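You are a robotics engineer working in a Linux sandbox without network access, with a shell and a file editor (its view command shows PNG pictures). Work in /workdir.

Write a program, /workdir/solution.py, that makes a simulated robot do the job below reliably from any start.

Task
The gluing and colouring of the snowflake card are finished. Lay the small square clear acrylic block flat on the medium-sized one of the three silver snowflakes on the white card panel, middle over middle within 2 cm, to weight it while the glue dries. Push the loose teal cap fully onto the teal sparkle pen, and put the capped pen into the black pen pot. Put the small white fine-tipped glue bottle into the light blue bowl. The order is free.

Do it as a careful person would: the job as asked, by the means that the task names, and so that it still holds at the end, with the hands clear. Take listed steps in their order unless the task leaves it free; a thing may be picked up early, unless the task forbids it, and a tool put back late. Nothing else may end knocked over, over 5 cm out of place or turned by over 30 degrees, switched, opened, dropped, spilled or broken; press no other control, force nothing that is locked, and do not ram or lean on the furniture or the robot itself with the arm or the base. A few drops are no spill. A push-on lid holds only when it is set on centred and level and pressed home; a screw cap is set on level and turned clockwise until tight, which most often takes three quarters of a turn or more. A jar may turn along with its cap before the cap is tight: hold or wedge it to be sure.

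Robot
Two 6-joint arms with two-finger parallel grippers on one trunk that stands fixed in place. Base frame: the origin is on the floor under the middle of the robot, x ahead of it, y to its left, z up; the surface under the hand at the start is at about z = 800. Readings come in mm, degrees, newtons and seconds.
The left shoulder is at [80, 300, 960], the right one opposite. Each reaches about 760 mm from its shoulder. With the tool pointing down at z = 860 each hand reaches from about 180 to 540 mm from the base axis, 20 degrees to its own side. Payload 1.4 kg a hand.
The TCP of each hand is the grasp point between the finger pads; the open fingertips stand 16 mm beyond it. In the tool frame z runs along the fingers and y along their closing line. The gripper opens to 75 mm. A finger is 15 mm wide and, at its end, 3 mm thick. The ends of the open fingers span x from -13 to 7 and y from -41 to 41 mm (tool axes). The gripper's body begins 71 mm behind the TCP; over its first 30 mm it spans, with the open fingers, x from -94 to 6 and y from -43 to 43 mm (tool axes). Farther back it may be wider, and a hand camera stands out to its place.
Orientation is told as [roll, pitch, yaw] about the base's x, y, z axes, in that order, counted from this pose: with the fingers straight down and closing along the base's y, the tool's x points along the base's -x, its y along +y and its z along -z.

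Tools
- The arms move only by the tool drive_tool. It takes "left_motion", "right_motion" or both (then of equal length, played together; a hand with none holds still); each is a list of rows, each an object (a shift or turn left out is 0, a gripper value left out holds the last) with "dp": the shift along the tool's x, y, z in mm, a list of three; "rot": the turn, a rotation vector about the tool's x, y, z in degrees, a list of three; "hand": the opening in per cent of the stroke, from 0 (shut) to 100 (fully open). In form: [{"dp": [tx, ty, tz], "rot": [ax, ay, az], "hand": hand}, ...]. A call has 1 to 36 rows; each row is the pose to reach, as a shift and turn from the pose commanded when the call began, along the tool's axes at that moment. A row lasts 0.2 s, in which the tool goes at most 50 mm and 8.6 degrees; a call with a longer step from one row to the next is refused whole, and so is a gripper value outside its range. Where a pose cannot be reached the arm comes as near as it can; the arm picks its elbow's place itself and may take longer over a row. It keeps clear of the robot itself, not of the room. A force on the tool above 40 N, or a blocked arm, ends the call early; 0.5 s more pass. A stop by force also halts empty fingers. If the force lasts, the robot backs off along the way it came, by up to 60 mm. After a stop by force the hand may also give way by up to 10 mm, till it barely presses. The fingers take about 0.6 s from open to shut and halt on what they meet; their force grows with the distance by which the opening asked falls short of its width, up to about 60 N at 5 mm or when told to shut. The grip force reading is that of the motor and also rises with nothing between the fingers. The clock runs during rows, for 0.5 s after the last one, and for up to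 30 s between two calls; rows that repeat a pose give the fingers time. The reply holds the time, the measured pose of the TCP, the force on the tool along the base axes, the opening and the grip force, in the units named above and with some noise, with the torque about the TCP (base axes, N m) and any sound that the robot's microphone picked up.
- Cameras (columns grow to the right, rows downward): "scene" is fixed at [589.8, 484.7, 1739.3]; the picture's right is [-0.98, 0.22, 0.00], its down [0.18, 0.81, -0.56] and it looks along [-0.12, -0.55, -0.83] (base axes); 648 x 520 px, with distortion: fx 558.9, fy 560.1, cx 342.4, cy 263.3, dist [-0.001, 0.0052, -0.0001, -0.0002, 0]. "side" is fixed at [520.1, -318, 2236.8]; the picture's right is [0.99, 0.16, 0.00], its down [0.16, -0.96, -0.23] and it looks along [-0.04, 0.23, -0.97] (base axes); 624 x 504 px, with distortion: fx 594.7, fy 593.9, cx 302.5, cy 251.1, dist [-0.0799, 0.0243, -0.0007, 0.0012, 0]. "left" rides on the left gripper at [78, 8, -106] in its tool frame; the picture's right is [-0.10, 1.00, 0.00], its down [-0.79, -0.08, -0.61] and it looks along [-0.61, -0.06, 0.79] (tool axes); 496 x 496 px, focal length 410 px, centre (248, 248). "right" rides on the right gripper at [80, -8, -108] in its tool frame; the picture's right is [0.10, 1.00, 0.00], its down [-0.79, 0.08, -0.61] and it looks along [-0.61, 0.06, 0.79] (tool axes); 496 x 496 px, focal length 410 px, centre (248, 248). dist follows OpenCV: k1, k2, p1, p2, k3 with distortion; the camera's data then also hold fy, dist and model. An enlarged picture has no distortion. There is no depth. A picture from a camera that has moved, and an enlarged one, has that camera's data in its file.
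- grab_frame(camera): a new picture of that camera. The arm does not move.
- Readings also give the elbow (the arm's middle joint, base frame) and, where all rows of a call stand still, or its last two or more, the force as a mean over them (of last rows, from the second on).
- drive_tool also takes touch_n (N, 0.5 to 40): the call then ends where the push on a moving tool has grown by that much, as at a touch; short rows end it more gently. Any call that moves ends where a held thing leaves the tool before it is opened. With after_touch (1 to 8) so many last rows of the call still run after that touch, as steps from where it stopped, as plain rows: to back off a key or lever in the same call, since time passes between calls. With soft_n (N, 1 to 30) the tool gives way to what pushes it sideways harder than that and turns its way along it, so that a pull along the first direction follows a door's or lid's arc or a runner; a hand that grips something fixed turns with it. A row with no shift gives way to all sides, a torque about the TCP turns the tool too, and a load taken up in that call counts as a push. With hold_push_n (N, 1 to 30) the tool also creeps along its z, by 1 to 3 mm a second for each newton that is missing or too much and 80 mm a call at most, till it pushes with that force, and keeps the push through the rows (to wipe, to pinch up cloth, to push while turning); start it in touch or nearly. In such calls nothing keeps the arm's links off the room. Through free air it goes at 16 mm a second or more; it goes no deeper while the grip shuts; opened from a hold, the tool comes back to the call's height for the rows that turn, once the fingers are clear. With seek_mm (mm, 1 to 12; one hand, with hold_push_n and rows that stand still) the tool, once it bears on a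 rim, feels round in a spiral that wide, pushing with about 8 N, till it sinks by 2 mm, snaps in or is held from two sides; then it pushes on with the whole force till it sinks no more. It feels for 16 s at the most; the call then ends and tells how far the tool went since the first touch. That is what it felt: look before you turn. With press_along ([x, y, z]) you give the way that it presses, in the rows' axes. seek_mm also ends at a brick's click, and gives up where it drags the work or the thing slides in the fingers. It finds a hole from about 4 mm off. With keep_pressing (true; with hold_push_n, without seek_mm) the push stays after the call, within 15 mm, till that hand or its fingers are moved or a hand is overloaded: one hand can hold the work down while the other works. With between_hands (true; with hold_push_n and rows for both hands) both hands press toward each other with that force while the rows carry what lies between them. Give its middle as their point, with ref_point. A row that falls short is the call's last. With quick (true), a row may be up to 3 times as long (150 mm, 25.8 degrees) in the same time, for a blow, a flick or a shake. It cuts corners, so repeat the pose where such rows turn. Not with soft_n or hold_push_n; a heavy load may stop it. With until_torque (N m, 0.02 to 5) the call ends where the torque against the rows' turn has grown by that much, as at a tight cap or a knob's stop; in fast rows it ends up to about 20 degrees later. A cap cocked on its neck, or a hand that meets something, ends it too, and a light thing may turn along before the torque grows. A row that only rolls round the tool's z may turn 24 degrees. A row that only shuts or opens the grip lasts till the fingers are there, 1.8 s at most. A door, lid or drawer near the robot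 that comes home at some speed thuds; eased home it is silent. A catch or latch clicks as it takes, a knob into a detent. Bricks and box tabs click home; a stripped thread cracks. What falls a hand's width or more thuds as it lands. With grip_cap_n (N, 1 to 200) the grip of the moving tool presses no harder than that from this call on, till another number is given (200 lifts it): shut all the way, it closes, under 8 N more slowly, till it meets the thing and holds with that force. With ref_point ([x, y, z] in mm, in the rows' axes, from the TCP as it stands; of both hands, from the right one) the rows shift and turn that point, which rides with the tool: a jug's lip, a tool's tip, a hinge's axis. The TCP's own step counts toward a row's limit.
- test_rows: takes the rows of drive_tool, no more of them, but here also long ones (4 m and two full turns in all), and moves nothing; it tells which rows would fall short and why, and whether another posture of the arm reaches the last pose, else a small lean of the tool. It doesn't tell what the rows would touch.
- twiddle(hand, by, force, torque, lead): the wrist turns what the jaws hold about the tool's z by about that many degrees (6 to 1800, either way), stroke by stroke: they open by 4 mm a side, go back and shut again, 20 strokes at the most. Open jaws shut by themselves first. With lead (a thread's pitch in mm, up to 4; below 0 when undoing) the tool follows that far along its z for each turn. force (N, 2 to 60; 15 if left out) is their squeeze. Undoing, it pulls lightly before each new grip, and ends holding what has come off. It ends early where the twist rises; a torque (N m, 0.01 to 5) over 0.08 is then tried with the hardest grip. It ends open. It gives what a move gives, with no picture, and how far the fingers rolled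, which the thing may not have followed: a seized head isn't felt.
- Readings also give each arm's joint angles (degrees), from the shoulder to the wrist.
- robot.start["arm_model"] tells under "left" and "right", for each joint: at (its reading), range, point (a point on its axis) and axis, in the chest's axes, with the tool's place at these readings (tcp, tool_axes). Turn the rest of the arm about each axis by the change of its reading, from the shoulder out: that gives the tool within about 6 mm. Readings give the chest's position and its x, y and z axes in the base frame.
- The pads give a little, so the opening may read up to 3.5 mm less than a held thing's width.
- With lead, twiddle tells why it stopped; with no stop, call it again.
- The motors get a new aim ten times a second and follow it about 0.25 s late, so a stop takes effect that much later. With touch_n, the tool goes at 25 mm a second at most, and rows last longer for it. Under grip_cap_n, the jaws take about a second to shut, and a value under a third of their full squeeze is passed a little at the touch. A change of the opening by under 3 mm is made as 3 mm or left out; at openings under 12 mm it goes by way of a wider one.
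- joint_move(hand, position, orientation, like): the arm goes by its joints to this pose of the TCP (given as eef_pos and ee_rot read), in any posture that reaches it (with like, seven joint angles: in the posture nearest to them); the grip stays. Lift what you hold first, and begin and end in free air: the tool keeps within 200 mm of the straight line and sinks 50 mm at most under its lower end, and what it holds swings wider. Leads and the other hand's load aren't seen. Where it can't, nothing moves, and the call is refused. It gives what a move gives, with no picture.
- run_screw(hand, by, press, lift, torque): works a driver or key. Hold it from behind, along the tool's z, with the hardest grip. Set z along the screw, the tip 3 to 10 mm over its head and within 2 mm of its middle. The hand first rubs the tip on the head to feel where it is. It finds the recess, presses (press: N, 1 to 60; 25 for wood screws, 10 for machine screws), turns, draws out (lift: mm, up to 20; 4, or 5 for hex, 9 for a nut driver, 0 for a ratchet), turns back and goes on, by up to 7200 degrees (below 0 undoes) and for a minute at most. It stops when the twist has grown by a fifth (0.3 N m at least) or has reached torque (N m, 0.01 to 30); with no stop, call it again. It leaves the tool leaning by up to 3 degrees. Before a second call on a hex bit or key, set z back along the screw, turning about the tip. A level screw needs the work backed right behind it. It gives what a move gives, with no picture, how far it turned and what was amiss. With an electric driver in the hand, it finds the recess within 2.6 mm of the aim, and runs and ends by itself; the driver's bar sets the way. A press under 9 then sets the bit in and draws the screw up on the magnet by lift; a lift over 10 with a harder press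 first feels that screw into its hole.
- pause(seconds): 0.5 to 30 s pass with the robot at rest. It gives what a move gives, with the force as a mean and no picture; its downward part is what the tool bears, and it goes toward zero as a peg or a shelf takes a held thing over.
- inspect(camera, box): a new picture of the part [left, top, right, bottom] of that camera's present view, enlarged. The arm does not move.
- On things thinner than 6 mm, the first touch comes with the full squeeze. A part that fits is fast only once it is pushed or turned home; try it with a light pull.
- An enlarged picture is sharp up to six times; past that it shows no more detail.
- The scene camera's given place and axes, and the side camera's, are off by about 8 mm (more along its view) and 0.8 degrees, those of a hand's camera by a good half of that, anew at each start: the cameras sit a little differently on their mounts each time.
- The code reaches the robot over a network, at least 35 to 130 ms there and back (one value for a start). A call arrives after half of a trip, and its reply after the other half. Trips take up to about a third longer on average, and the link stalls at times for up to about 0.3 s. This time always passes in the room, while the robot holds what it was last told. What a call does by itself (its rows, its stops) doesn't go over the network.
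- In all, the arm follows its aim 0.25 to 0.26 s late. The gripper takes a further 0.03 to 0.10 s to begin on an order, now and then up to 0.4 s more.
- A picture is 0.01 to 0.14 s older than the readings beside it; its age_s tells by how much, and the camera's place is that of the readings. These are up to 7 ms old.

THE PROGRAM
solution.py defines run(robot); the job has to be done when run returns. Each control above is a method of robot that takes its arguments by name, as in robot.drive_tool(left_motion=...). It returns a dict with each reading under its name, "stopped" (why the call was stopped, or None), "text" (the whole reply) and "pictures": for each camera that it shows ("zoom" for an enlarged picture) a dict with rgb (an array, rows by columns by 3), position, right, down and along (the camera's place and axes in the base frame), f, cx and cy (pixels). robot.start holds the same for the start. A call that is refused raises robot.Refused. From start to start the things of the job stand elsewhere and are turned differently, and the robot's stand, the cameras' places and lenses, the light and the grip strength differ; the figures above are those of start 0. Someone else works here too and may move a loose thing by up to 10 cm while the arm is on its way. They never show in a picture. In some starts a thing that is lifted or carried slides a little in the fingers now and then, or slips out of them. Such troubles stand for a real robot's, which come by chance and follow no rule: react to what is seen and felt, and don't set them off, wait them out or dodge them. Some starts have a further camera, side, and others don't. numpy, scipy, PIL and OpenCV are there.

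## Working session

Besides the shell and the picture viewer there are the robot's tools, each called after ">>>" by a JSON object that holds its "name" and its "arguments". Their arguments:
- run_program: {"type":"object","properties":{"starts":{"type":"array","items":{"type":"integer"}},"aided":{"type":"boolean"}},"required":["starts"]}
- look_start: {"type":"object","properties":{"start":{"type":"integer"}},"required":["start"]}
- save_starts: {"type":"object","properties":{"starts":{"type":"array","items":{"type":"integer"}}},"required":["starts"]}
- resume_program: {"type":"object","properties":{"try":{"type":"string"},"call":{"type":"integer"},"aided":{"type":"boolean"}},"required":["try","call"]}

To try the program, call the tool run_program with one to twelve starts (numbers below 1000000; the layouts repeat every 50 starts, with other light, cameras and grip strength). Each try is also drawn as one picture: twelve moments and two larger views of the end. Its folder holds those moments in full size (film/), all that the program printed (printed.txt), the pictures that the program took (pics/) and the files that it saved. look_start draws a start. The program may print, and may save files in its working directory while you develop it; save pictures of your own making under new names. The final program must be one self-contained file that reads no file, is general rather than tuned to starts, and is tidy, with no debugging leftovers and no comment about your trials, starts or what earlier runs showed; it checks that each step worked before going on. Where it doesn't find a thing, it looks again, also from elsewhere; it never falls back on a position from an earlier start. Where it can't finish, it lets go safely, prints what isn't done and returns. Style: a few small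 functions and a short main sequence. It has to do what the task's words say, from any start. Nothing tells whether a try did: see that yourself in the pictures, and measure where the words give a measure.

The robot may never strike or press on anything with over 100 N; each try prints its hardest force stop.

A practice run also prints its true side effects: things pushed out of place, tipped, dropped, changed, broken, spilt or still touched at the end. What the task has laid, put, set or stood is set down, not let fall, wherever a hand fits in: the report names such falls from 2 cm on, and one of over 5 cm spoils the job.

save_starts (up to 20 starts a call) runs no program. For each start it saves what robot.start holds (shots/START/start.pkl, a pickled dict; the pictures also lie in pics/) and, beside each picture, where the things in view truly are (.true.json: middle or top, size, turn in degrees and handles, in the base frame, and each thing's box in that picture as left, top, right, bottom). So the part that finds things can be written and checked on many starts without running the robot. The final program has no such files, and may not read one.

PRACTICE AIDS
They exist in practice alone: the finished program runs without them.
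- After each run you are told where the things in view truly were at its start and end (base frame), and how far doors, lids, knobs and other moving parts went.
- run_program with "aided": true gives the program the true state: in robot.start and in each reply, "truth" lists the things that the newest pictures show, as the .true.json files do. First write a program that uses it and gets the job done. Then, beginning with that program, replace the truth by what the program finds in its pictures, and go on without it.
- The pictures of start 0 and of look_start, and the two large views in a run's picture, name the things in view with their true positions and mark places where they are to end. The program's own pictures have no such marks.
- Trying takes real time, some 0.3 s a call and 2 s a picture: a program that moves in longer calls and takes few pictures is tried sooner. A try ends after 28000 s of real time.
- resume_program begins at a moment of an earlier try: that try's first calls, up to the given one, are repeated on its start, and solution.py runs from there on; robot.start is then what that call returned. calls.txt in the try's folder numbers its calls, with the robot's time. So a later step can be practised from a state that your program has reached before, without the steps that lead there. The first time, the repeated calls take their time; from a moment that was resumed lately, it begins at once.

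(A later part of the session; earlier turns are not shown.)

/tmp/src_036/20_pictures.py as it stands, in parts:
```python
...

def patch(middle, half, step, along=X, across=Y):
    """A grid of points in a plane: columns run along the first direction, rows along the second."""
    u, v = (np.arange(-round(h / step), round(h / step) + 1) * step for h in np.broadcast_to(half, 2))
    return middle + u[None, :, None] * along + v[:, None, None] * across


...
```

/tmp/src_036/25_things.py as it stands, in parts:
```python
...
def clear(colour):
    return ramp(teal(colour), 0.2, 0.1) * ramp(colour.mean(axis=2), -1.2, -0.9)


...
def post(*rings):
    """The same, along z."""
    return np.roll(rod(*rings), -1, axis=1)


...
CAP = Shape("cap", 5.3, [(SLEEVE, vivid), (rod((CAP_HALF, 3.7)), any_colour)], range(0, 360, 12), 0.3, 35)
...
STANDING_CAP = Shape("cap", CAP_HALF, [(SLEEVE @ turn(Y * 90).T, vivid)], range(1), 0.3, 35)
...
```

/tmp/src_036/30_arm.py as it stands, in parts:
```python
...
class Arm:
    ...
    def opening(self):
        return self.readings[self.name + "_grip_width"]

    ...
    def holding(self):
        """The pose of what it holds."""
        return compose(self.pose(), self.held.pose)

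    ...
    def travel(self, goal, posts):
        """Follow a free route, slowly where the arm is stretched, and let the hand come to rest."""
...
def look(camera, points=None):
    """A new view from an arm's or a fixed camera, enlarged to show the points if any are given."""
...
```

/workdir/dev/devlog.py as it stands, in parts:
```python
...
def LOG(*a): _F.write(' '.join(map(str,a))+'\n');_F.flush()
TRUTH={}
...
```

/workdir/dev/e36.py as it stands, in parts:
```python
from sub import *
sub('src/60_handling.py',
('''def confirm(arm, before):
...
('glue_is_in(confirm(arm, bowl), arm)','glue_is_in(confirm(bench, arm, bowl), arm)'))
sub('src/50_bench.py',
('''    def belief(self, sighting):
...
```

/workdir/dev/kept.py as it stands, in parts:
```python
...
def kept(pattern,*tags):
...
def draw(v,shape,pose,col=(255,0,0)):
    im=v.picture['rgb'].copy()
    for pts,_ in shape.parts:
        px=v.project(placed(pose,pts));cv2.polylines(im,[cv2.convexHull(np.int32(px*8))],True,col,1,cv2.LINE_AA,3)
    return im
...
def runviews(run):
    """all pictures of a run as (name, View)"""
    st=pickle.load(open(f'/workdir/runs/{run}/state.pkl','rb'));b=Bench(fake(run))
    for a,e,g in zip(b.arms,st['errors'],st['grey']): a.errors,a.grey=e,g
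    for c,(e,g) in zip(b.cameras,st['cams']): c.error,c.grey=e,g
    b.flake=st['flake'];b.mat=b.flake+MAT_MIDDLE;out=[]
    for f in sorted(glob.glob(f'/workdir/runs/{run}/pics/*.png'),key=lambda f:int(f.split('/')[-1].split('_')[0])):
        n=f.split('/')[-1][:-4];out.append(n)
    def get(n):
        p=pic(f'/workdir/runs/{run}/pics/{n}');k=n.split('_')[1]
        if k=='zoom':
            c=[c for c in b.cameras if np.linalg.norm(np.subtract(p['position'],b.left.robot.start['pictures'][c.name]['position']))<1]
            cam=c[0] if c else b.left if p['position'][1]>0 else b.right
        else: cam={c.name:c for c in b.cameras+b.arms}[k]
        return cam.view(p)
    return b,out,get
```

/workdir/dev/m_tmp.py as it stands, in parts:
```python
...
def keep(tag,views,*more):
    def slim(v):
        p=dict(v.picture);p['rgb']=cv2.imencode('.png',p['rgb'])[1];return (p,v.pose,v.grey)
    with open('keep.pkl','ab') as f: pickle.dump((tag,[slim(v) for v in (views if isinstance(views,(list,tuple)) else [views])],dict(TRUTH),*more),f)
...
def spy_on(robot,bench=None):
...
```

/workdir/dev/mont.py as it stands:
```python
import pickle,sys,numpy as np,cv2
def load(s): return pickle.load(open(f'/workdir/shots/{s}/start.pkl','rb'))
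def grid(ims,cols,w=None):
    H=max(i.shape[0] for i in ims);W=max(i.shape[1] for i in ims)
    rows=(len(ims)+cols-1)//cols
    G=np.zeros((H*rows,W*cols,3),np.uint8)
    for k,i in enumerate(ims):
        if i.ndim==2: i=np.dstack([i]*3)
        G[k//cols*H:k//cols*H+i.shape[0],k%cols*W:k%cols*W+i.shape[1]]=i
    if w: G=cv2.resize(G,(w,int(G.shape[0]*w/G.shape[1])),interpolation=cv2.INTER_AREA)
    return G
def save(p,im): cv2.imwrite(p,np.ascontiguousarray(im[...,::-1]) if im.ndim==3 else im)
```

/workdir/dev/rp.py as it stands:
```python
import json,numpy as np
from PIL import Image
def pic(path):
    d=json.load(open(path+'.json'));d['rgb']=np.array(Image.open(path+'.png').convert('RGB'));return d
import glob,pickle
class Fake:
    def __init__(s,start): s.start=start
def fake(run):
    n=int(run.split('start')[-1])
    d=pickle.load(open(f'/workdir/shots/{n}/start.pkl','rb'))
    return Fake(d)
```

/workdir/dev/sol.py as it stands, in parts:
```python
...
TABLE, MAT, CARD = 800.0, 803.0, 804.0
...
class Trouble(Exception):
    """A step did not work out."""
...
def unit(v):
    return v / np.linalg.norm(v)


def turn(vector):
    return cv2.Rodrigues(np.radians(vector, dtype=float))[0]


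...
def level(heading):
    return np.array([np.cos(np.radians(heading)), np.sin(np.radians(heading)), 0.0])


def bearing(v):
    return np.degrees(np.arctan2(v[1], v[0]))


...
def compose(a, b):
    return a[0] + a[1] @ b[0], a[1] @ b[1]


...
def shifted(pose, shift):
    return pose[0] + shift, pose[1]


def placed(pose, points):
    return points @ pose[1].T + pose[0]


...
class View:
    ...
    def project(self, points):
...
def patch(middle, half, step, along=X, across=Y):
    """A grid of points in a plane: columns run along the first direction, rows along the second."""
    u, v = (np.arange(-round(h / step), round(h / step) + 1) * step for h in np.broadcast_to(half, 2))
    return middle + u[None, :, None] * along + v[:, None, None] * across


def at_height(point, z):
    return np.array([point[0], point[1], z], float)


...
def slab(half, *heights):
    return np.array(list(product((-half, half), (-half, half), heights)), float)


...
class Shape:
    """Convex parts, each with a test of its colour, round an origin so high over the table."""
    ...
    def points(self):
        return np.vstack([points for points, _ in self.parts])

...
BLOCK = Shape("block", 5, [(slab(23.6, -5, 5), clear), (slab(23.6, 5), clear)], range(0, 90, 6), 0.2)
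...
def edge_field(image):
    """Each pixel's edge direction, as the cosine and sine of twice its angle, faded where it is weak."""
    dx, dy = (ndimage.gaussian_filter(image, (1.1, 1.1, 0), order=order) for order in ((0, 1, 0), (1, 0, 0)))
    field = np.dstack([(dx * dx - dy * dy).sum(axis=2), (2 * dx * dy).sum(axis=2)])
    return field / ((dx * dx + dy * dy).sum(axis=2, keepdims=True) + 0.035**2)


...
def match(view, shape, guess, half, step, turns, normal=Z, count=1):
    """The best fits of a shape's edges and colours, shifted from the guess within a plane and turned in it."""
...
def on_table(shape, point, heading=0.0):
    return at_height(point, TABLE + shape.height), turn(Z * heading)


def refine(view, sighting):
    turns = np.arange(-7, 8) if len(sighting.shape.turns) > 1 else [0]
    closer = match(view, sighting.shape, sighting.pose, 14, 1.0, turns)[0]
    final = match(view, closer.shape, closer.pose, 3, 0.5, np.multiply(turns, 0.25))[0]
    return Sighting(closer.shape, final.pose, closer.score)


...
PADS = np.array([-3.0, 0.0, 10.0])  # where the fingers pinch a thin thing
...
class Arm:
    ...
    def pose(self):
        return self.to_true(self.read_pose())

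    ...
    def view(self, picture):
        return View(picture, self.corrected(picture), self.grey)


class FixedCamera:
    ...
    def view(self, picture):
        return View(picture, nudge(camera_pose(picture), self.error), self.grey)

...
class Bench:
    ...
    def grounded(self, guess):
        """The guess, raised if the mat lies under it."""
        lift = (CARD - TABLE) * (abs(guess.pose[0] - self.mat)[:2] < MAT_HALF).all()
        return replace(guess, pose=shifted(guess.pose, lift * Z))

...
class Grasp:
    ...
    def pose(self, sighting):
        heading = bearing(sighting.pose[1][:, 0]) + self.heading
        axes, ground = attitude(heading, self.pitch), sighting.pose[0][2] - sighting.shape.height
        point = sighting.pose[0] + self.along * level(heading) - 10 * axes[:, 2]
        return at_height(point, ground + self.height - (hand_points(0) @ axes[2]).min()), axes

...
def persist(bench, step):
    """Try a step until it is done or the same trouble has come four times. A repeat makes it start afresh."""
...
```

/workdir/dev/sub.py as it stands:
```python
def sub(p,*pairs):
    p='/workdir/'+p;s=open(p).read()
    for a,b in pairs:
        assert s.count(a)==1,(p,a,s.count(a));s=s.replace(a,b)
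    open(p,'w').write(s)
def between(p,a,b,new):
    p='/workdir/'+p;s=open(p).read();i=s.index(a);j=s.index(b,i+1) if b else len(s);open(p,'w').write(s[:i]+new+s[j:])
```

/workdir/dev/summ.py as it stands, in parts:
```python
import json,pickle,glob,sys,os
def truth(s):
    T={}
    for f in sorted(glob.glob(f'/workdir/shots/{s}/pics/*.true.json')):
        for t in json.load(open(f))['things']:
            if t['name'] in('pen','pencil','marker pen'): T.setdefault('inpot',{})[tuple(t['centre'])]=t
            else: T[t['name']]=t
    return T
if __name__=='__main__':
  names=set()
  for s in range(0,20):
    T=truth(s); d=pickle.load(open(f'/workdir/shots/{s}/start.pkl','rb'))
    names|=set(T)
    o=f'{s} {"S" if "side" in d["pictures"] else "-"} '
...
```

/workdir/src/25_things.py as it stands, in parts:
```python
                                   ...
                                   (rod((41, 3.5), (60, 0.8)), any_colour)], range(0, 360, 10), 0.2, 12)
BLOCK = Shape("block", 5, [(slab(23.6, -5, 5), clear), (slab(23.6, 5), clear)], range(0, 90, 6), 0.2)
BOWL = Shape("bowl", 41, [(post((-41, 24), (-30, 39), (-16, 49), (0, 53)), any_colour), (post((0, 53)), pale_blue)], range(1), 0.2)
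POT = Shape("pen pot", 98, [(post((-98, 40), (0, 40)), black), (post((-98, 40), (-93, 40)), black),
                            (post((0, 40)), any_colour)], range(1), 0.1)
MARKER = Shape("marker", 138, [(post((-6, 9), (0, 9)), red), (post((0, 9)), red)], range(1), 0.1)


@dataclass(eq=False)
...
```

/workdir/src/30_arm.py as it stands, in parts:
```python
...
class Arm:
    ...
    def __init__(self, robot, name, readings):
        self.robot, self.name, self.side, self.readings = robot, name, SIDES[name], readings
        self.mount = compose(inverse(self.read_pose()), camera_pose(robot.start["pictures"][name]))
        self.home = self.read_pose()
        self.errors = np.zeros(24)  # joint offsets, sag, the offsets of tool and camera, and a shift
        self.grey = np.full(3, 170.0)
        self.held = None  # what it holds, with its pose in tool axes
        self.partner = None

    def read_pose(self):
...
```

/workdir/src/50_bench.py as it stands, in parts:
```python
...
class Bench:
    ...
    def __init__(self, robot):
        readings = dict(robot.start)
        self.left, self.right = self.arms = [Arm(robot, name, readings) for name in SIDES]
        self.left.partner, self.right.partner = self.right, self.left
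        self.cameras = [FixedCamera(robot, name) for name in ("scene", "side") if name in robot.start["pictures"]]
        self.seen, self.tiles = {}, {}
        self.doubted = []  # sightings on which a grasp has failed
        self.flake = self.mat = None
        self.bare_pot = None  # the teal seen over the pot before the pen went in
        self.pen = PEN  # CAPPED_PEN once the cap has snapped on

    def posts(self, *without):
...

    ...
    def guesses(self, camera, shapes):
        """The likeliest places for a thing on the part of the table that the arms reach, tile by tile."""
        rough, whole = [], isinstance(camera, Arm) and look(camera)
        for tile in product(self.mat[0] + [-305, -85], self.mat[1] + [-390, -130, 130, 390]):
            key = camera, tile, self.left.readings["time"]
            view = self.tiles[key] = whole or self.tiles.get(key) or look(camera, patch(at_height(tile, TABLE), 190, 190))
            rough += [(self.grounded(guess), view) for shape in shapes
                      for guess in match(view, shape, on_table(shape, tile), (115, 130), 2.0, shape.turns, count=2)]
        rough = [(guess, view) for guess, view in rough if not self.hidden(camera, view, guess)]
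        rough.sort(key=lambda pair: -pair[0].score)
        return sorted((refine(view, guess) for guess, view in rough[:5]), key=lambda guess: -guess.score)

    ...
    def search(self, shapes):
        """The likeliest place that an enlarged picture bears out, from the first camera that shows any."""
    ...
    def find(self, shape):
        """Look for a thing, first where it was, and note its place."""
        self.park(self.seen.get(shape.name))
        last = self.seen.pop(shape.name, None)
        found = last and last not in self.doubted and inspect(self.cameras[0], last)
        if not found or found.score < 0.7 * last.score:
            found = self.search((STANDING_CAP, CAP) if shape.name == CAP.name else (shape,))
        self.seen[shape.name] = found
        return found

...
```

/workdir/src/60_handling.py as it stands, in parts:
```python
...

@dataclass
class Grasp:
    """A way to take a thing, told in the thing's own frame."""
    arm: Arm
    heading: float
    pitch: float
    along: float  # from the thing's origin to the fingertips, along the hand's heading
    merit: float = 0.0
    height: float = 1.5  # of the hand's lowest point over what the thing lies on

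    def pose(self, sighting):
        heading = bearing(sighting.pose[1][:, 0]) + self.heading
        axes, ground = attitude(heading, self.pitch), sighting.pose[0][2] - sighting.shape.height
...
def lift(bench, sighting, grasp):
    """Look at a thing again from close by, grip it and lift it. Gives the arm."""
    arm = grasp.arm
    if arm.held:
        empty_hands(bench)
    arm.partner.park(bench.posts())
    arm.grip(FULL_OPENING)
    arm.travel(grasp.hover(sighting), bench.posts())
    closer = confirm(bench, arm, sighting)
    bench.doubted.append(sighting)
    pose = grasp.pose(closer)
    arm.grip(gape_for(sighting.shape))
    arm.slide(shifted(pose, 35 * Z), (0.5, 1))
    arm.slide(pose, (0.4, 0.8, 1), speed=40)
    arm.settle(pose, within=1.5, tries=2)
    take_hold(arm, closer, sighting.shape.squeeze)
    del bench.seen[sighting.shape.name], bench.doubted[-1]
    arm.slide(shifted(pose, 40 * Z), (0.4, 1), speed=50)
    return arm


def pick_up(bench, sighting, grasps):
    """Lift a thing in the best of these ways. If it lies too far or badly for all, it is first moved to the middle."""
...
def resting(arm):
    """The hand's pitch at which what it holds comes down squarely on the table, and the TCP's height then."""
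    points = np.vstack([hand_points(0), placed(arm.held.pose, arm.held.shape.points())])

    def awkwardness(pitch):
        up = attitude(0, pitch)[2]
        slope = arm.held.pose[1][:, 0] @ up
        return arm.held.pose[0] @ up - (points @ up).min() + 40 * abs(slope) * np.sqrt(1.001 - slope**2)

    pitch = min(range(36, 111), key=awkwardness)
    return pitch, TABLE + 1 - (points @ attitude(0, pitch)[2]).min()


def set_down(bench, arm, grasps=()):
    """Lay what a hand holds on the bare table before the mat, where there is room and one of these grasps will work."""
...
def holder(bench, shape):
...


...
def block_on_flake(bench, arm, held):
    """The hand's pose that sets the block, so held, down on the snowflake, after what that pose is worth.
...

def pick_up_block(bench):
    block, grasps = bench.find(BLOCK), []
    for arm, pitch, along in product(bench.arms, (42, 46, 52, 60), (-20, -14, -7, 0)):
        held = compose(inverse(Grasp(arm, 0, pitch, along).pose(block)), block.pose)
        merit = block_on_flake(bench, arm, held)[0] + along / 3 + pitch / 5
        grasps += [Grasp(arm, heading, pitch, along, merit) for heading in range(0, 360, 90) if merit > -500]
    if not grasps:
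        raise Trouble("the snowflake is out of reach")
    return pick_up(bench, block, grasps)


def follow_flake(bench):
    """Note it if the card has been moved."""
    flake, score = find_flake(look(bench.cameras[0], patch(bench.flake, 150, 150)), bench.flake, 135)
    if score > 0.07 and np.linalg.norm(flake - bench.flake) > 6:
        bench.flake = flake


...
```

View /workdir/v/a.png

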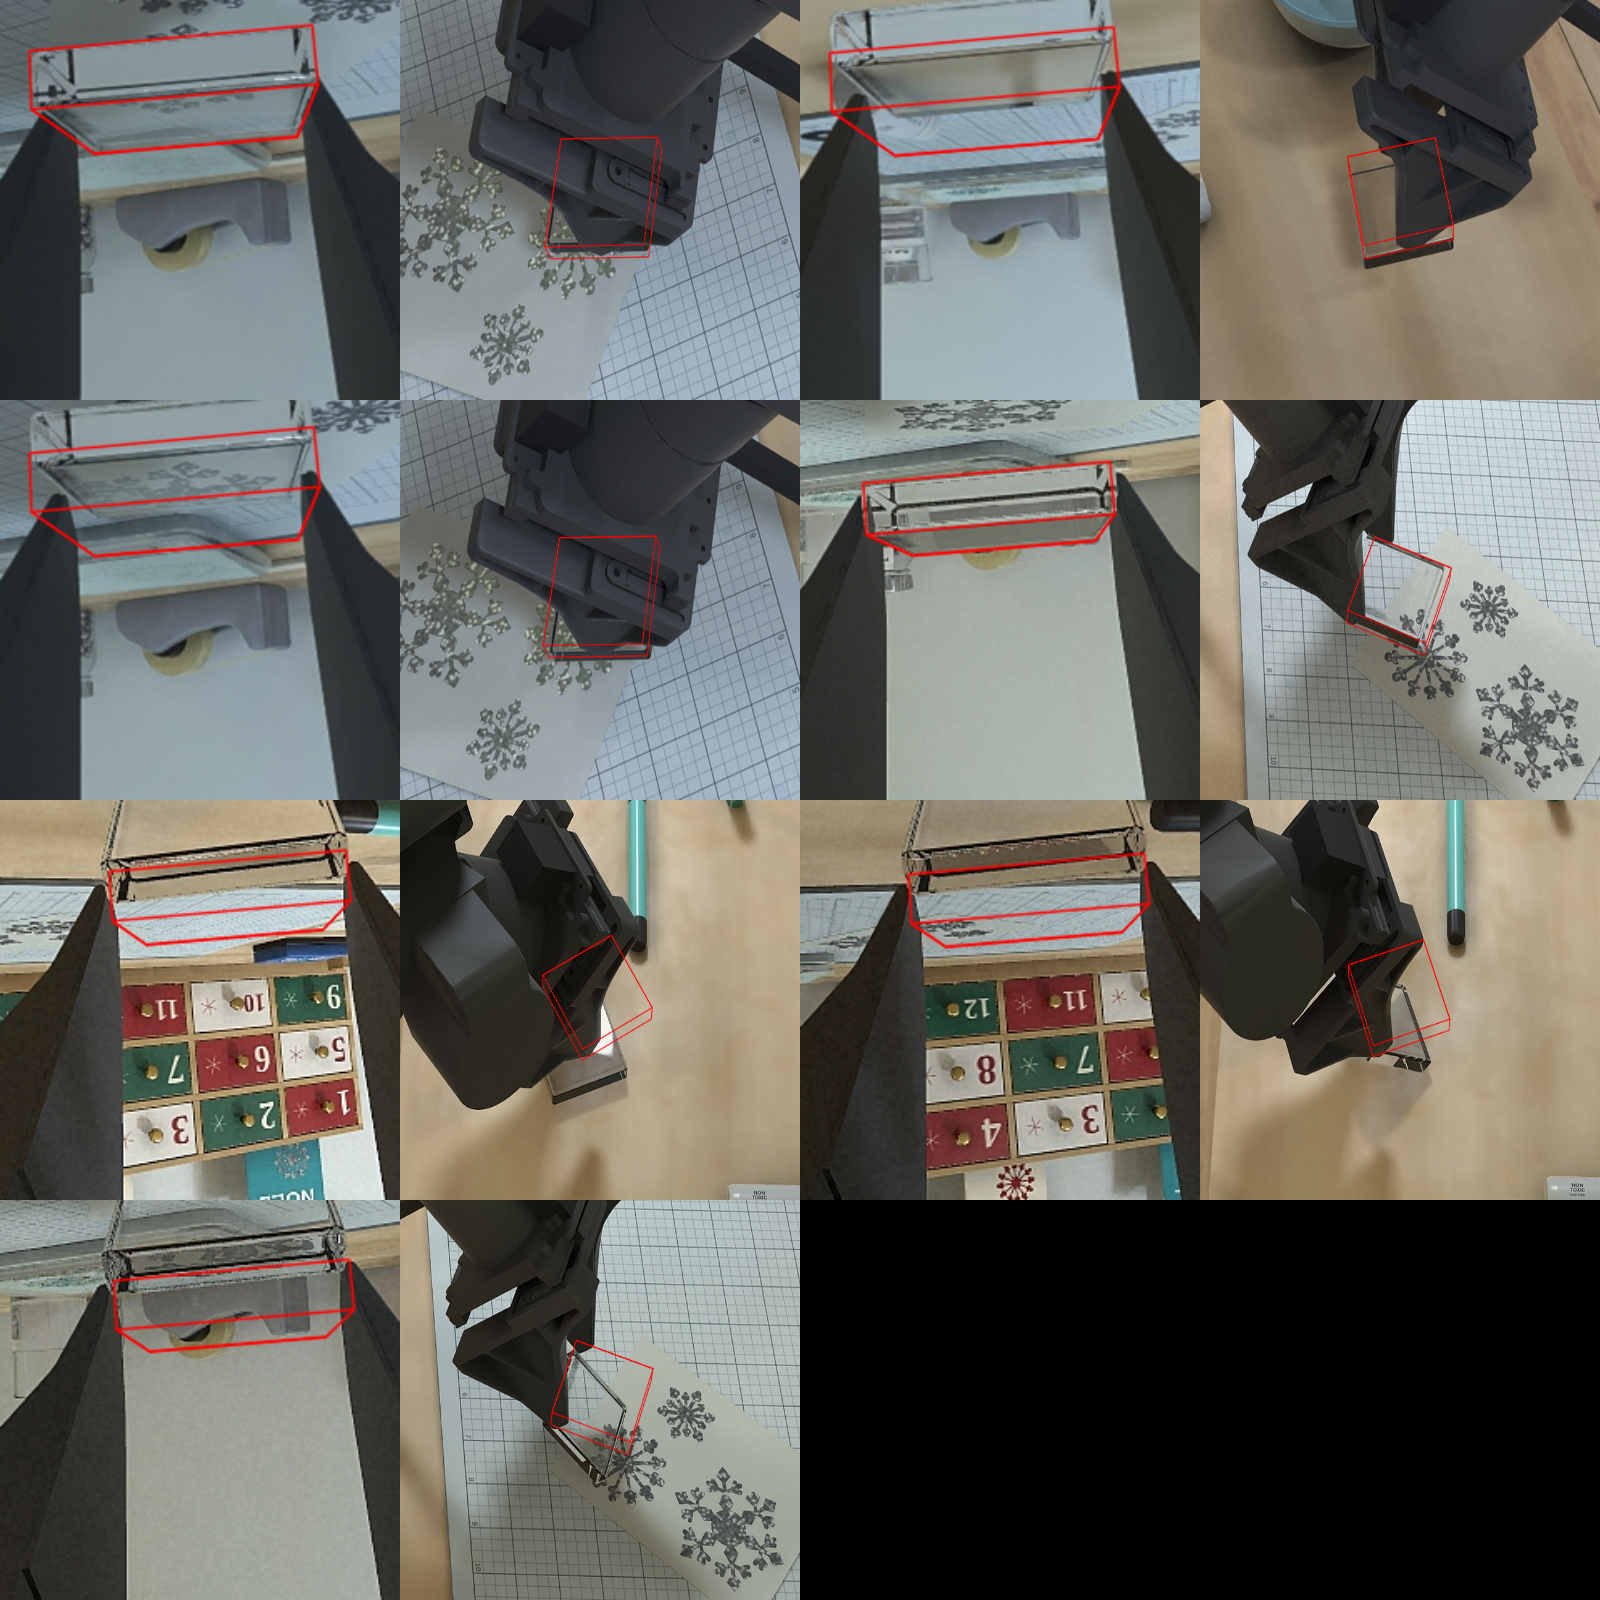

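```bash
cd /workdir/dev && cat > k42b.py <<'E'
from kept import *
import time
D=list(kept('042_*','blockhold'))
for i,(run,tag,vs,T,H,tool,held) in enumerate(D):
    b=T.get('small acrylic block');view=vs[0];fits=[];t=time.time()
    angles=range(-80,21,4)
    for angle in angles:
        swing=turn(Y*angle);guess=compose(tool,compose((PADS-swing@PADS,swing),held))
        fits+=match(view,BLOCK,guess,12,0.5,[0],unit(view.pose[0]-guess[0]))
    k=int(np.argmax([f.score for f in fits]));f=fits[k]
    far=max(x.score for a,x in zip(angles,fits) if abs(a-angles[k])>10)
    h=level(bearing(tool[1][:,2]));A=np.array([h,np.cross(Z,h),Z])
    print(i,run,'true',A@(np.array(b['centre'])-H[0]),b['tilt'],'| fit',angles[k],round(f.score,2),'other',round(far,2),A@(f.pose[0]-H[0]),round(np.degrees(np.arccos(f.pose[1][2,2]))),round(time.time()-t,1))
E
timeout 500 python3 k42b.py
```

```text
0 042_start23 true [ 0.3 -3.7 -0.2] 0 | fit -12 0.61 other 0.59 [ 2.6 -0.4  4.2] 12 0.3
1 042_start23 true [ 1.2 -4.3 -1.3] 1 | fit -12 0.5 other 0.43 [2.7 0.2 4.1] 11 0.3
2 042_start23 true [-0.4 -1.  -1. ] 0 | fit -4 0.56 other 0.5 [ 1.1 -0.   2.4] 4 0.3
3 042_start23 true [ 1.1 -4.8 -0.6] 1 | fit -8 0.47 other 0.44 [ 1.8 -0.   3.3] 8 0.3
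4 042_start23 true [-0.  -0.7 -9.1] 1 | fit -16 0.53 other 0.49 [ 1.4 -0.  -2.2] 16 0.3
5 042_start23 true [ 0.6 -4.3 -9.5] 2 | fit -24 0.49 other 0.46 [ 3.2 -0.5  1.2] 23 0.3
6 042_start23 true [-1.6 -2.3 -0.6] 0 | fit -8 0.56 other 0.47 [ 1.8 -0.5  3.2] 8 0.3
7 042_start23 true [ 0.9 -4.4 -0.8] 0 | fit -4 0.47 other 0.41 [ 0.8 -0.   1.3] 4 0.3
8 042_start23 true [-0.7 -0.5 -1.3] 0 | fit -8 0.54 other 0.49 [1.8 0.5 3.2] 8 0.3
9 042_start23 true [ 0.5 -4.1 -0.6] 0 | fit 0 0.45 other 0.43 [0.2 0.  1. ] 0 0.3
10 042_start32 true [-5.2 -0.1 -0.8] 2 | fit -4 0.47 other 0.45 [0.9 1.4 2.9] 3 0.3
11 042_start32 true [-4.9 -1.3  0. ] 5 | fit 0 0.43 other 0.42 [-0.3 -1.2 -6. ] 6 0.3
12 042_start32 true [-6.  -0.9 -0.8] 1 | fit -4 0.56 other 0.56 [0.7 0.2 2.2] 3 0.3
13 042_start32 true [-5.7 -2.2  0.2] 5 | fit 0 0.44 other 0.41 [0.1 0.6 0.3] 6 0.3
14 042_start32 true [-3.8 -0.6 -1. ] 1 | fit -4 0.55 other 0.53 [ 0.7 -0.7  2.9] 4 0.3
15 042_start32 true [-3.7 -2.6 -0.8] 6 | fit 12 0.51 other 0.49 [-1.8 -0.3 -6.5] 6 0.3
16 042_start32 true [-5.4 -0.3 -1.1] 1 | fit 4 0.58 other 0.47 [0.7 0.4 6.1] 5 0.3
17 042_start32 true [-5.4 -2.8  0.2] 6 | fit 12 0.47 other 0.41 [-1.4 -0.6  0.6] 6 0.3
18 042_start32 true [-5.6 -1.5 -0.4] 2 | fit 12 0.56 other 0.55 [-0.9 -0.4  3.6] 13 0.3
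19 042_start32 true [-4.4 -3.5  0.8] 6 | fit 12 0.48 other 0.45 [-1.4  0.4  1.5] 6 0.3
20 042_start34 true [-0.4  1.  -1.1] 0 | fit -80 0.55 other 0.55 [10.7  0.  10.5] 80 0.3
21 042_start34 true [ 0.4 -0.9 -1.4] 0 | fit -16 0.59 other 0.52 [4.1 0.5 5.8] 16 0.3
22 042_start34 true [ 0.4  0.3 -0.6] 0 | fit -56 0.5 other 0.49 [10.   0.1  9.9] 56 0.3
23 042_start34 true [ 0.5 -1.   0.1] 1 | fit -20 0.61 other 0.5 [5.5 0.4 8. ] 20 0.3
24 042_start34 true [ 0.3 -0.2 -1. ] 0 | fit -80 0.5 other 0.5 [11.5  0.4 10.5] 80 0.3
25 042_start34 true [ 0.4 -1.1 -0. ] 0 | fit -16 0.58 other 0.51 [4.5 0.5 6.5] 16 0.3
26 042_start34 true [-1.3  0.9 -1.4] 0 | fit 0 0.57 other 0.43 [0. 0. 0.] 0 0.3
27 042_start34 true [-1.1 -1.  -0.7] 0 | fit -24 0.57 other 0.51 [5.8 0.9 8.3] 24 0.3
28 042_start34 true [ 0.4 -0.1 -4. ] 3 | fit -80 0.51 other 0.49 [11.3 -0.2 15.2] 80 0.3
29 042_start34 true [ 0.3 -0.4 -3.9] 3 | fit -20 0.59 other 0.56 [ 4.3 -0.2  5.5] 20 0.3
30 042_start50 true [-3.  -0.2 -1. ] 0 | fit 16 0.51 other 0.49 [-1.3 -2.5  3.5] 16 0.3
31 042_start50 true [-1.6 -2.9  1.1] 6 | fit 0 0.53 other 0.47 [-0.  -0.5 -0.5] 6 0.3
32 042_start50 true [-15.9   2.3 -35.3] 1 | fit 20 0.56 other 0.52 [-2.   1.6  0.9] 20 0.3
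33 042_start50 true [ -8.6   2.1 -21.1] 40 | fit 20 0.56 other 0.55 [-1.8 -2.   2.5] 20 0.3
34 042_start50 true [ -7.9  -3.1 -21.6] 34 | fit -80 0.43 other 0.41 [-9.7 -1.  13.7] 86 0.3
35 042_start50 true [-0.7  0.9 -1.3] 1 | fit 8 0.52 other 0.48 [-1.  -0.2 -1.3] 9 0.3
36 042_start50 true [-1.4 -3.8  2.1] 6 | fit 16 0.48 other 0.45 [-2.2 -1.  -5.9] 10 0.3
37 042_start50 true [-2.7  1.2 -0.9] 0 | fit 12 0.62 other 0.58 [-0.5 -0.5  2.5] 12 0.3
```

```bash
cd /workdir/dev && cat > k42c.py <<'E'
from kept import *
D=list(kept('042_*','blockhold'))
def look_of(view,H):
    corners=view.project(placed(H,BLOCK.points()));lo,hi=corners.min(0).astype(int),corners.max(0).astype(int)
    return lo,hi
def field(view):
    return edge_field(np.log(view.picture['rgb']+8.0).astype(np.float32))
def ridge(view):
    g=np.log(view.picture['rgb'].mean(2)+8.0).astype(np.float32)
    return np.clip(ndimage.gaussian_filter(g,0.8)-ndimage.gaussian_filter(g,3),-.15,.15)
def cmp(a,b,f):
    va,vb=a[2][0],b[2][0];mask=np.zeros((496,496),np.uint8)
    cv2.fillConvexPoly(mask,cv2.convexHull(np.int32(va.project(placed(a[4],BLOCK.points()*[1,1,1])))),1)
    A,B=f(va),f(vb);m=mask>0
    x,y=A[m].ravel(),B[m].ravel();x=x-x.mean();y=y-y.mean()
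    return x@y/np.sqrt((x@x)*(y@y))
for i in range(len(D)-1):
    for j in (i+1,):
        if D[i][0]==D[j][0]:
            print(i,j,D[i][0],'same' if np.allclose(D[i][6][0],D[j][6][0]) else 'diff',round(cmp(D[i],D[j],field),2),round(cmp(D[i],D[j],ridge),2))
E
timeout 500 python3 k42c.py
```

```text
0 1 042_start23 same 0.57 0.5
1 2 042_start23 diff 0.33 -0.15
2 3 042_start23 same 0.72 0.84
3 4 042_start23 diff 0.09 -0.08
4 5 042_start23 same 0.56 0.64
5 6 042_start23 diff 0.11 0.03
6 7 042_start23 same 0.71 0.85
7 8 042_start23 diff 0.67 0.8
8 9 042_start23 same 0.72 0.85
10 11 042_start32 same 0.64 0.57
11 12 042_start32 diff 0.55 0.39
12 13 042_start32 same 0.62 0.49
13 14 042_start32 diff 0.43 0.09
14 15 042_start32 same 0.61 0.56
15 16 042_start32 diff 0.56 0.45
16 17 042_start32 same 0.62 0.57
17 18 042_start32 diff 0.55 0.49
18 19 042_start32 same 0.58 0.53
20 21 042_start34 same 0.63 0.74
21 22 042_start34 diff 0.59 0.66
22 23 042_start34 same 0.62 0.72
23 24 042_start34 diff 0.56 0.65
24 25 042_start34 same 0.65 0.75
25 26 042_start34 diff 0.58 0.67
26 27 042_start34 same 0.65 0.77
27 28 042_start34 diff 0.28 -0.09
28 29 042_start34 same 0.63 0.73
30 31 042_start50 same 0.67 0.64
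31 32 042_start50 diff 0.18 0.12
32 33 042_start50 diff 0.36 -0.04
33 34 042_start50 same 0.44 0.58
34 35 042_start50 diff 0.19 -0.01
35 36 042_start50 same 0.54 0.46
36 37 042_start50 diff 0.52 0.45
```

```bash
cd /workdir/dev && grep -n "41[3-9]s\|4[2-7][0-9]s" /workdir/runs/042_start50/log.txt | cut -c1-170 | head -30; cat > k42d.py <<'E'
from kept import *
b,names,get=runviews('042_start50')
n0=[n for n in names if 330<int(n.split('_')[0])<420];print(n0)
E
python3 k42d.py; grep -n "41[5-9]\.\|42[0-9]\." /workdir/runs/042_start50/calls.txt | head
```

```text
80:413s lift block@[428.7  23.2 805. ]/13:0.35 left h0 p42 a-20 -> left cpu0.5
81:  HOLD lifted 413s (array([-2.7,  1.2, -0.9]), 0) est tilt 0 open 47.0
83:417s PRINT Setback: left hand: stopped in row 9 (left hand): the held thing left the tool; the commanded pose is now the measured one.
84:427s inspect scene block@[ 640.1 -206.9  809. ]/1:0.22 -> block@[ 640.1 -206.9  809. ]/0:0.22 cpu0.2
85:427s inspect scene block@[375.6 364.6 805. ]/-1:0.21 -> block@[375.7 370.6 805. ]/-1:0.24 cpu0.2
86:427s inspect scene block@[ 751.6 -436.3  805. ]/6:0.20 ->  cpu0.1
87:427s best_grasp block@[ 640.1 -206.9  809. ]/0:0.22 -> right h0 p42 a-20 cpu0.3
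90:450s PRINT Setback: the right hand misses the block.
91:462s inspect scene block@[ 640.1 -206.9  809. ]/1:0.23 -> block@[ 640.1 -206.4  809. ]/1:0.22 cpu0.2
92:462s inspect scene block@[375.6 364.6 805. ]/-1:0.21 -> block@[375.7 371.1 805. ]/-1:0.23 cpu0.2
93:462s inspect scene block@[ 751.6 -436.3  805. ]/6:0.19 ->  cpu0.1
94:462s best_grasp block@[375.7 371.1 805. ]/-1:0.23 -> left h0 p46 a-20 cpu0.3
95:472s PRINT Setback: the block is no longer where it was seen.
['339_left', '340_zoom', '341_zoom', '349_zoom', '350_zoom', '351_zoom', '352_zoom', '353_zoom', '354_zoom', '355_zoom', '356_zoom', '357_zoom', '358_zoom', '359_zoom', '363_right', '381_zoom', '382_zoom', '383_zoom', '384_zoom', '385_zoom', '386_zoom', '387_zoom', '389_zoom', '390_zoom', '391_zoom', '392_zoom', '395_left', '401_zoom', '402_zoom', '403_zoom', '404_zoom', '405_zoom', '406_zoom', '407_zoom', '408_zoom', '409_zoom', '410_zoom', '411_zoom', '416_right']
309:309 417.2 s drive_tool
310:310 418.8 s pause
311:311 419.8 s drive_tool
312:312 420.5 s drive_tool
313:313 426.4 s drive_tool
314:314 427.2 s drive_tool
315:315 427.3 s inspect
316:316 427.4 s inspect
317:317 427.6 s inspect
318:318 427.7 s inspect
```

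```bash
cd /workdir/dev && cat > k42e.py <<'E'
from kept import *
b,names,get=runviews('042_start50')
P=np.array([510,-68,824.]);ims=[]
EDGE=Shape("block",23.6,[(slab(23.6,-5,5)@turn(X*90).T,clear),(slab(23.6,-5,5)[:,[0,2,1]]*[1,1,0]+23.6*Z,clear)],range(0,180,6),0.2)
for n in [n for n in names if 348<int(n.split('_')[0])<470]:
    v=get(n);px=v.project(P);H,W=v.picture['rgb'].shape[:2]
    if 40<px[0]<W-40 and 40<px[1]<H-40:
        m=refine(v,match(v,EDGE,on_table(EDGE,P),20,2.0,EDGE.turns)[0]);l=refine(v,match(v,BLOCK,on_table(BLOCK,P),30,2.0,BLOCK.turns)[0])
        print(n,round(m.score,2),m.pose[0]-P,round(bearing(m.pose[1][:,0])),'lying',round(l.score,2))
        r=int(60*v.picture['f']/np.linalg.norm(v.pose[0]-P));x,y=px.astype(int)
        crop=lambda im: cv2.resize(im[max(0,y-r):y+r,max(0,x-r):x+r],(300,300))
        if len(ims)<12: ims+=[crop(v.picture['rgb']),crop(draw(v,EDGE,m.pose))]
save('/workdir/v/a.png',grid(ims,4,1200))
E
timeout 300 python3 k42e.py
```

```text
350_zoom 0.45 [ 2.3  0.  -0.4] 96 lying 0.03
351_zoom 0.46 [ 2.3  0.  -0.4] 95 lying 0.03
382_zoom 0.45 [ 2.3  0.  -0.4] 96 lying 0.03
383_zoom 0.46 [ 2.3  0.  -0.4] 95 lying 0.03
402_zoom 0.44 [ 2.3  0.  -0.4] 96 lying 0.03
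403_zoom 0.46 [ 2.3  0.  -0.4] 95 lying 0.03
438_zoom 0.44 [ 2.3  0.  -0.4] 96 lying 0.03
439_zoom 0.46 [ 2.3  0.  -0.4] 95 lying 0.03
460_zoom 0.44 [ 2.3  0.  -0.4] 96 lying 0.03
461_zoom 0.46 [ 2.3  0.  -0.4] 95 lying 0.03
```

View /workdir/v/a.png

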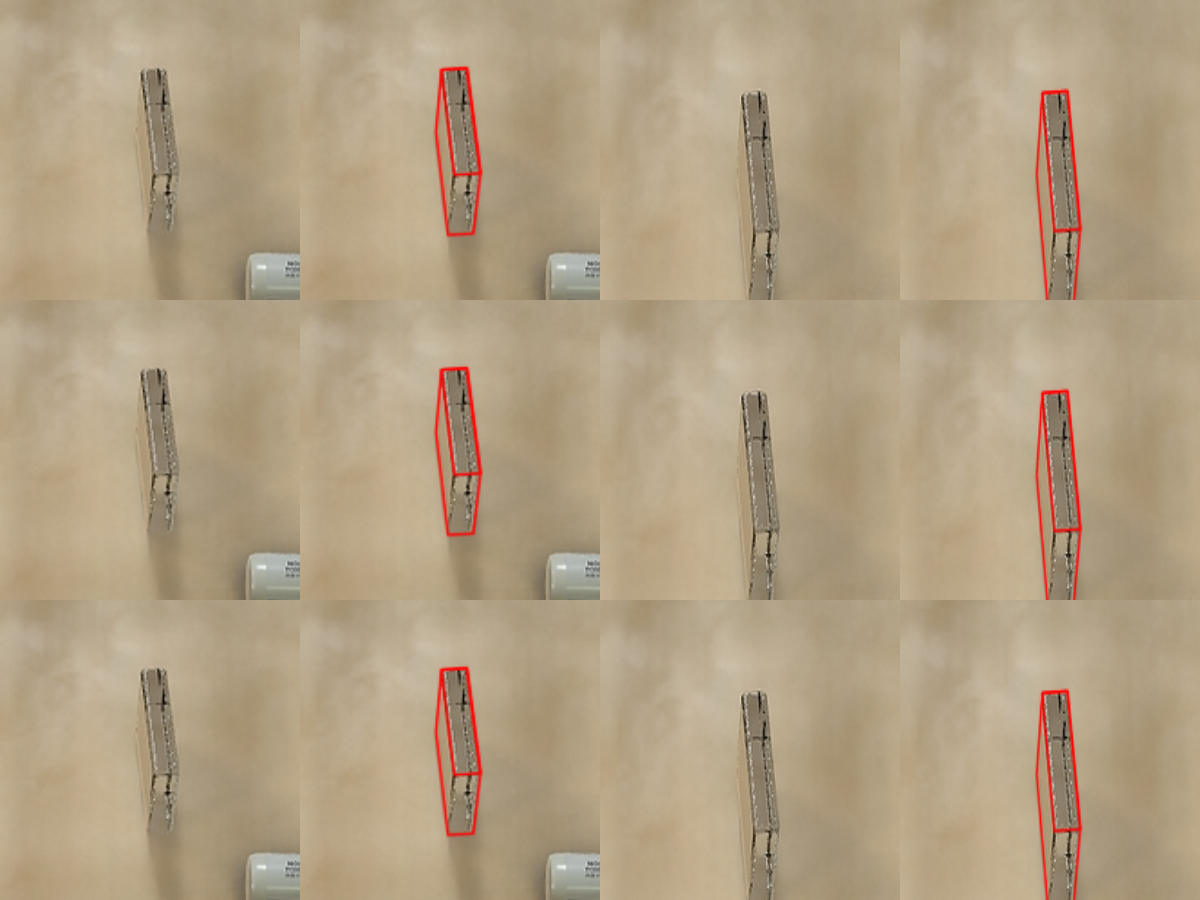

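```bash
cd /workdir/dev && cat > k42f.py <<'E'
from kept import *
import re
from multiprocessing import Pool
UP=slab(23.6,-5,5)@turn(Y*90).T
EDGE=Shape("block",23.6,[(UP,clear),(UP[UP[:,2]>0],clear)],range(0,180,6),0.2)
def one(run):
    try: b,names,get=runviews(run)
    except Exception as e: return f'{run} {e}'
    tiles=[at_height(t,TABLE) for t in product(b.mat[0] + [-305, -85], b.mat[1] + [-390, -130, 130, 390])];best={}
    for n in names:
        if 'zoom' not in n or int(n.split('_')[0])>135: continue
        v=get(n)
        if np.linalg.norm(v.pose[0]-b.cameras[0].view(b.left.robot.start['pictures']['scene']).pose[0])>1: continue
        H,W=v.picture['rgb'].shape[:2]
        for k,t in enumerate(tiles):
            px=v.project(patch(t,190,190).reshape(-1,3));c=(px.min(0)+px.max(0))/2
            if 0.8<(np.ptp(px,axis=0)/[W,H]).max()<1.3 and abs(c-[W/2,H/2]).max()<130: best[k]=v
    out=[]
    for shape in (BLOCK,EDGE):
        r=[(b.grounded(g),v) for k,v in best.items() for g in match(v,shape,on_table(shape,tiles[k]),(115,130),2.0,shape.turns,count=2)]
        r.sort(key=lambda p:-p[0].score);r=sorted((refine(v,g) for g,v in r[:5]),key=lambda g:-g.score)
        out.append(' '.join(f'{g.score:.2f}@{(g.pose[0]-b.flake)[:2].round().astype(int)}' for g in r[:3]))
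    return f'{run} {len(best)} | '+' | '.join(out)
runs=[d.split('/')[-2] for d in sorted(glob.glob('/workdir/runs/03[679]_*/state.pkl'))]
runs=[r for r in runs if int(r.split('start')[1])<=50]
with Pool(4) as p:
    for l in p.imap(one,runs): print(l,flush=True)
E
nproc; OMP_NUM_THREADS=1 timeout 550 python3 k42f.py
```

```text
2
036_start11 4 | 0.33@[-234  -19] 0.21@[-200 -347] 0.08@[-137 -174] | 0.48@[-147 -122] 0.33@[-137 -140] 0.24@[-212 -351]
036_start22 5 | 0.51@[-226  -38] 0.13@[-250 -301] 0.10@[ -82 -200] | 0.43@[-184  410] 0.30@[-144 -115] 0.29@[-143 -115]
036_start23 6 | 0.63@[-181   42] 0.34@[ 52 168] 0.06@[-135 -170] | 0.54@[   7 -306] 0.53@[   6 -327] 0.50@[-104 -163]
036_start24 7 | 0.49@[-221  -20] 0.47@[-221  -20] 0.23@[-159 -133] | 0.62@[  11 -320] 0.52@[ -53 -368] 0.36@[-216   -2]
036_start25 5 | 0.44@[-165  -59] 0.28@[-71 162] 0.25@[-343 -258] | 0.50@[-302  463] 0.34@[-142 -122] 0.33@[-162  -63]
036_start38 4 | 0.52@[-249  -64] 0.25@[-157 -135] 0.08@[-156 -134] | 0.63@[  13 -315] 0.54@[  12 -333] 0.31@[-173 -383]
037_start23 6 | 0.63@[-181   42] 0.31@[ 26 167] 0.14@[  17 -435] | 0.55@[   9 -306] 0.52@[   7 -328] 0.46@[-104  -44]
037_start26 4 | 0.51@[-173  -58] 0.24@[-162 -133] 0.06@[-136 -169] | 0.42@[  17 -289] 0.29@[-154 -111] 0.10@[-164  -41]
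037_start27 4 | 0.36@[-150  -44] 0.36@[-150  -44] 0.24@[-345  222] | 0.31@[-151 -110] 0.29@[-151 -110] 0.21@[-135  -35]
037_start28 4 | 0.62@[-182   26] 0.15@[ -86 -198] 0.08@[-158 -133] | 0.32@[  10 -290] 0.25@[-157 -120] 0.21@[-185 -393]
037_start29 5 | 0.66@[-205  -46] 0.28@[-158 -135] 0.19@[-309  209] | 0.51@[  12 -306] 0.39@[  12 -291] 0.31@[  46 -463]
037_start30 6 | 0.36@[-233  -16] 0.36@[-233  -17] 0.26@[ -85 -211] | 0.36@[-298  453] 0.34@[-98 523] 0.27@[-149 -142]
039_start31 5 | 0.51@[-277  -16] 0.50@[-277  -16] 0.16@[-366  401] | 0.41@[-313  378] 0.34@[-256  432] 0.33@[-137 -119]
039_start32 6 | 0.30@[-259  -56] 0.21@[ -88 -210] 0.18@[-195  118] | 0.41@[-180  382] 0.39@[-158 -131] 0.26@[-109  523]
039_start33 6 | 0.31@[-142  -57] 0.29@[-155 -124] 0.23@[-143  -56] | 0.48@[-101  523] 0.28@[-161  247] 0.28@[-309  490]
039_start34 4 | 0.41@[-158  -59] 0.24@[-71  86] 0.15@[-138 -173] | 0.38@[-138 -137] 0.34@[-297  226] 0.24@[-138 -114]
039_start35 6 | 0.62@[-252  -53] 0.33@[ 51 168] 0.16@[ -86 -198] | 0.54@[   8 -306] 0.45@[   7 -333] 0.44@[-104  -61]
039_start36 3 | 0.48@[-215  -69] 0.35@[-161 -125] 0.07@[ -51 -244] | 0.27@[  21 -291] 0.19@[-362 -227] 0.18@[-247 -251]
039_start50 6 | 0.43@[-274  -42] 0.26@[-156 -132] 0.25@[-287  438] | 0.40@[-266  446] 0.35@[-158 -133] 0.30@[-112  523]
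```

```bash
cd /workdir/dev && cat > e43.py <<'E'
from sub import *
sub('src/20_pictures.py',
('''def patch(middle,''','''@dataclass
class Change(View):
    """A view that leaves out whatever an earlier one from the same place shows alike."""
    earlier: View

    def sample(self, points):
        colour, seen = super().sample(points)
        change = ndimage.gaussian_filter(abs(colour - self.earlier.sample(points)[0]).mean(axis=2), 1.5)
        return colour, seen & ndimage.binary_dilation(change > 0.05, iterations=2)


def patch(middle,'''))
sub('src/25_things.py',
('''BOWL = Shape(''','''STANDING_BLOCK = Shape("block", 23.6, [(ON_EDGE, clear), (ON_EDGE[ON_EDGE[:, 2] > 0], clear)], range(0, 180, 6), 0.2)
BOWL = Shape('''),
('''BLOCK = Shape("block", 5, [(slab(23.6, -5, 5), clear)''','''ON_EDGE = slab(23.6, -5, 5) @ turn(Y * 90)
BLOCK = Shape("block", 5, [(slab(23.6, -5, 5), clear)'''),
('''MARKER = Shape("marker", 138, [(post((-6, 9), (0, 9)), red), (post((0, 9)), red)], range(1), 0.1)
''','''MARKER = Shape("marker", 138, [(post((-6, 9), (0, 9)), red), (post((0, 9)), red)], range(1), 0.1)
POSTURES = {CAP.name: (STANDING_CAP, CAP), BLOCK.name: (BLOCK, STANDING_BLOCK)}
'''))
sub('src/50_bench.py',
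('self.search((STANDING_CAP, CAP) if shape.name == CAP.name else (shape,))','self.search(POSTURES.get(shape.name, (shape,)))'),
('''        """The likeliest places for a thing on the part of the table that the arms reach, tile by tile."""
''','''        """The likeliest places for a thing on the part of the table that the arms reach, tile by tile.

        Any straight edge is like a standing block, so that is only looked for where the table has changed.
        """
'''),
('''            rough += [(self.grounded(guess), view) for shape in shapes
                      for guess in match(view, shape, on_table(shape, tile), (115, 130), 2.0, shape.turns, count=2)]
''','''            first = whole or self.first_tiles.setdefault((camera, tile), view)
            for shape in shapes:
                shown = Change(view.picture, view.pose, view.grey, first) if shape is STANDING_BLOCK else view
                fits = match(shown, shape, on_table(shape, tile), (115, 130), 2.0, shape.turns, count=2)
                rough += [(self.grounded(guess), shown) for guess in fits]
'''),
('self.seen, self.tiles = {}, {}','self.seen, self.tiles, self.first_tiles = {}, {}, {}'))
sub('src/30_arm.py',('''        self.partner = None
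''','''        self.as_gripped = None  # its camera's view of that before the lift
        self.partner = None
'''))
sub('src/60_handling.py',
('''    del bench.seen[sighting.shape.name], bench.doubted[-1]
''','''    arm.as_gripped = look(arm)
    del bench.seen[sighting.shape.name], bench.doubted[-1]
'''),
('pitch = min(range(36, 111), key=awkwardness)','pitch = min(range(36, 114), key=awkwardness)'),
('''def pick_up_block(bench):
    block, grasps = bench.find(BLOCK), []
''','''def pick_up_block(bench):
    block, grasps = bench.find(BLOCK), []
    if block.shape is STANDING_BLOCK:
        from_the_side = [Grasp(arm, heading, 37, 0, height=25) for arm, heading in product(bench.arms, (0, 180))]
        set_down(bench, pick_up(bench, block, from_the_side))
        raise Trouble("the block had to be laid flat first")
'''),
('score > 0.07 and np.linalg.norm(flake','score > 0.06 and np.linalg.norm(flake'))
E
python3 e43.py; (cat m_g.py m_blk.py; cat <<'E'
def snap(bench,arm,tag):
    TRUTH.clear();pts=placed(arm.holding(),BLOCK.points()*2)
    vs=[look(arm),arm.as_gripped];b=TRUTH.get('small acrylic block')
    h=level(bearing(arm.pose()[1][:,2]));A=np.array([h,np.cross(Z,h),Z]);H=arm.holding()
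    keep('blockhold',vs,H,arm.pose(),arm.held.pose)
    LOG('  HOLD',tag,f"{bench.left.readings['time']:.0f}s",b and (A@(np.array(b['centre'])-H[0]),b['tilt']),'est tilt',round(np.degrees(np.arccos(H[1][2,2]))),'open',arm.opening())
def cycle(bench):
    arm=holder(bench,BLOCK) or pick_up_block(bench)
    pose=block_on_flake(bench,arm,arm.held.pose)[1];back = 35 * Z - 20 * level(bearing(pose[1][:, 2]))
    arm.travel(shifted(pose, back), bench.posts());snap(bench,arm,'there')
    set_down(bench,arm)
def run(robot):
    try:
        bench=spy_on(robot);persist(bench,get_ready)
        for i in range(7): persist(bench,cycle)
    except Exception: LOG('CRASH',traceback.format_exc()[-900:])
E
) > m_tmp.py && ./build.sh m_tmp.py
cat > k42g.py <<'E'
from kept import *
b,names,get=runviews('042_start50')
tiles=[at_height(t,TABLE) for t in product(b.mat[0] + [-305, -85], b.mat[1] + [-390, -130, 130, 390])]
import time
def same(v,w): return v.picture['rgb'].shape==w.picture['rgb'].shape and abs(v.picture['cx']-w.picture['cx'])<3 and abs(v.picture['cy']-w.picture['cy'])<3 and abs(v.picture['f']-w.picture['f'])<3
old=[get(n) for n in names if 'zoom' in n and int(n.split('_')[0])<135]
for k,n in enumerate(names[names.index('349_zoom'):][:8]):
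    v=get(n);o=[w for w in old if same(v,w)]
    c=Change(v.picture,v.pose,v.grey,o[0]);t=time.time()
    print(n,len(o),[(round(g.score,2),round(refine(c,g).score,2),g.pose[0][:2].round()) for g in match(c,STANDING_BLOCK,on_table(STANDING_BLOCK,tiles[k]),(115,130),2.0,STANDING_BLOCK.turns,count=2)],round(c.sample(patch(tiles[k],130,2.))[1].mean(),2),round(time.time()-t,1))
E
timeout 200 python3 k42g.py
```

```text
UNDEFINED tweak in run
349_zoom 1 [(np.float64(0.0), np.float64(0.0), array([ 355., -530.])), (np.float64(0.0), np.float64(0.0), array([ 355., -530.]))] 0.0 0.3
350_zoom 1 [(np.float64(0.4), np.float64(0.46), array([513., -68.])), (np.float64(0.39), np.float64(0.39), array([ 515., -104.]))] 0.12 0.3
351_zoom 2 [(np.float64(0.02), np.float64(0.03), array([513., -10.])), (np.float64(0.01), np.float64(0.01), array([451.,  -6.]))] 0.01 0.3
352_zoom 2 [(np.float64(0.0), np.float64(0.0), array([355., 250.])), (np.float64(0.0), np.float64(0.0), array([355., 250.]))] 0.0 0.4
353_zoom 2 [(np.float64(0.09), np.float64(0.09), array([ 699., -430.])), (np.float64(0.16), np.float64(0.05), array([ 807., -438.]))] 0.06 0.3
354_zoom 1 [(np.float64(0.14), np.float64(0.03), array([721., -12.])), (np.float64(0.09), np.float64(0.13), array([775., -56.]))] 0.05 0.3
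355_zoom 1 [(np.float64(0.11), np.float64(0.02), array([721., -10.])), (np.float64(0.08), np.float64(0.02), array([759.,  -8.]))] 0.06 0.3
356_zoom 2 [(np.float64(0.0), np.float64(0.0), array([575., 250.])), (np.float64(0.0), np.float64(0.0), array([575., 250.]))] 0.0 0.3
```

```bash
cd /workdir/dev && cat > e44.py <<'E'
from sub import *
sub('src/50_bench.py',
('first = whole or self.first_tiles.setdefault((camera, tile), view)','first = whole or camera.view(self.first_tiles.setdefault((camera, tile), view.picture))'))
E
python3 e44.py; ./build.sh m_tmp.py
```

```text
UNDEFINED tweak in run
```

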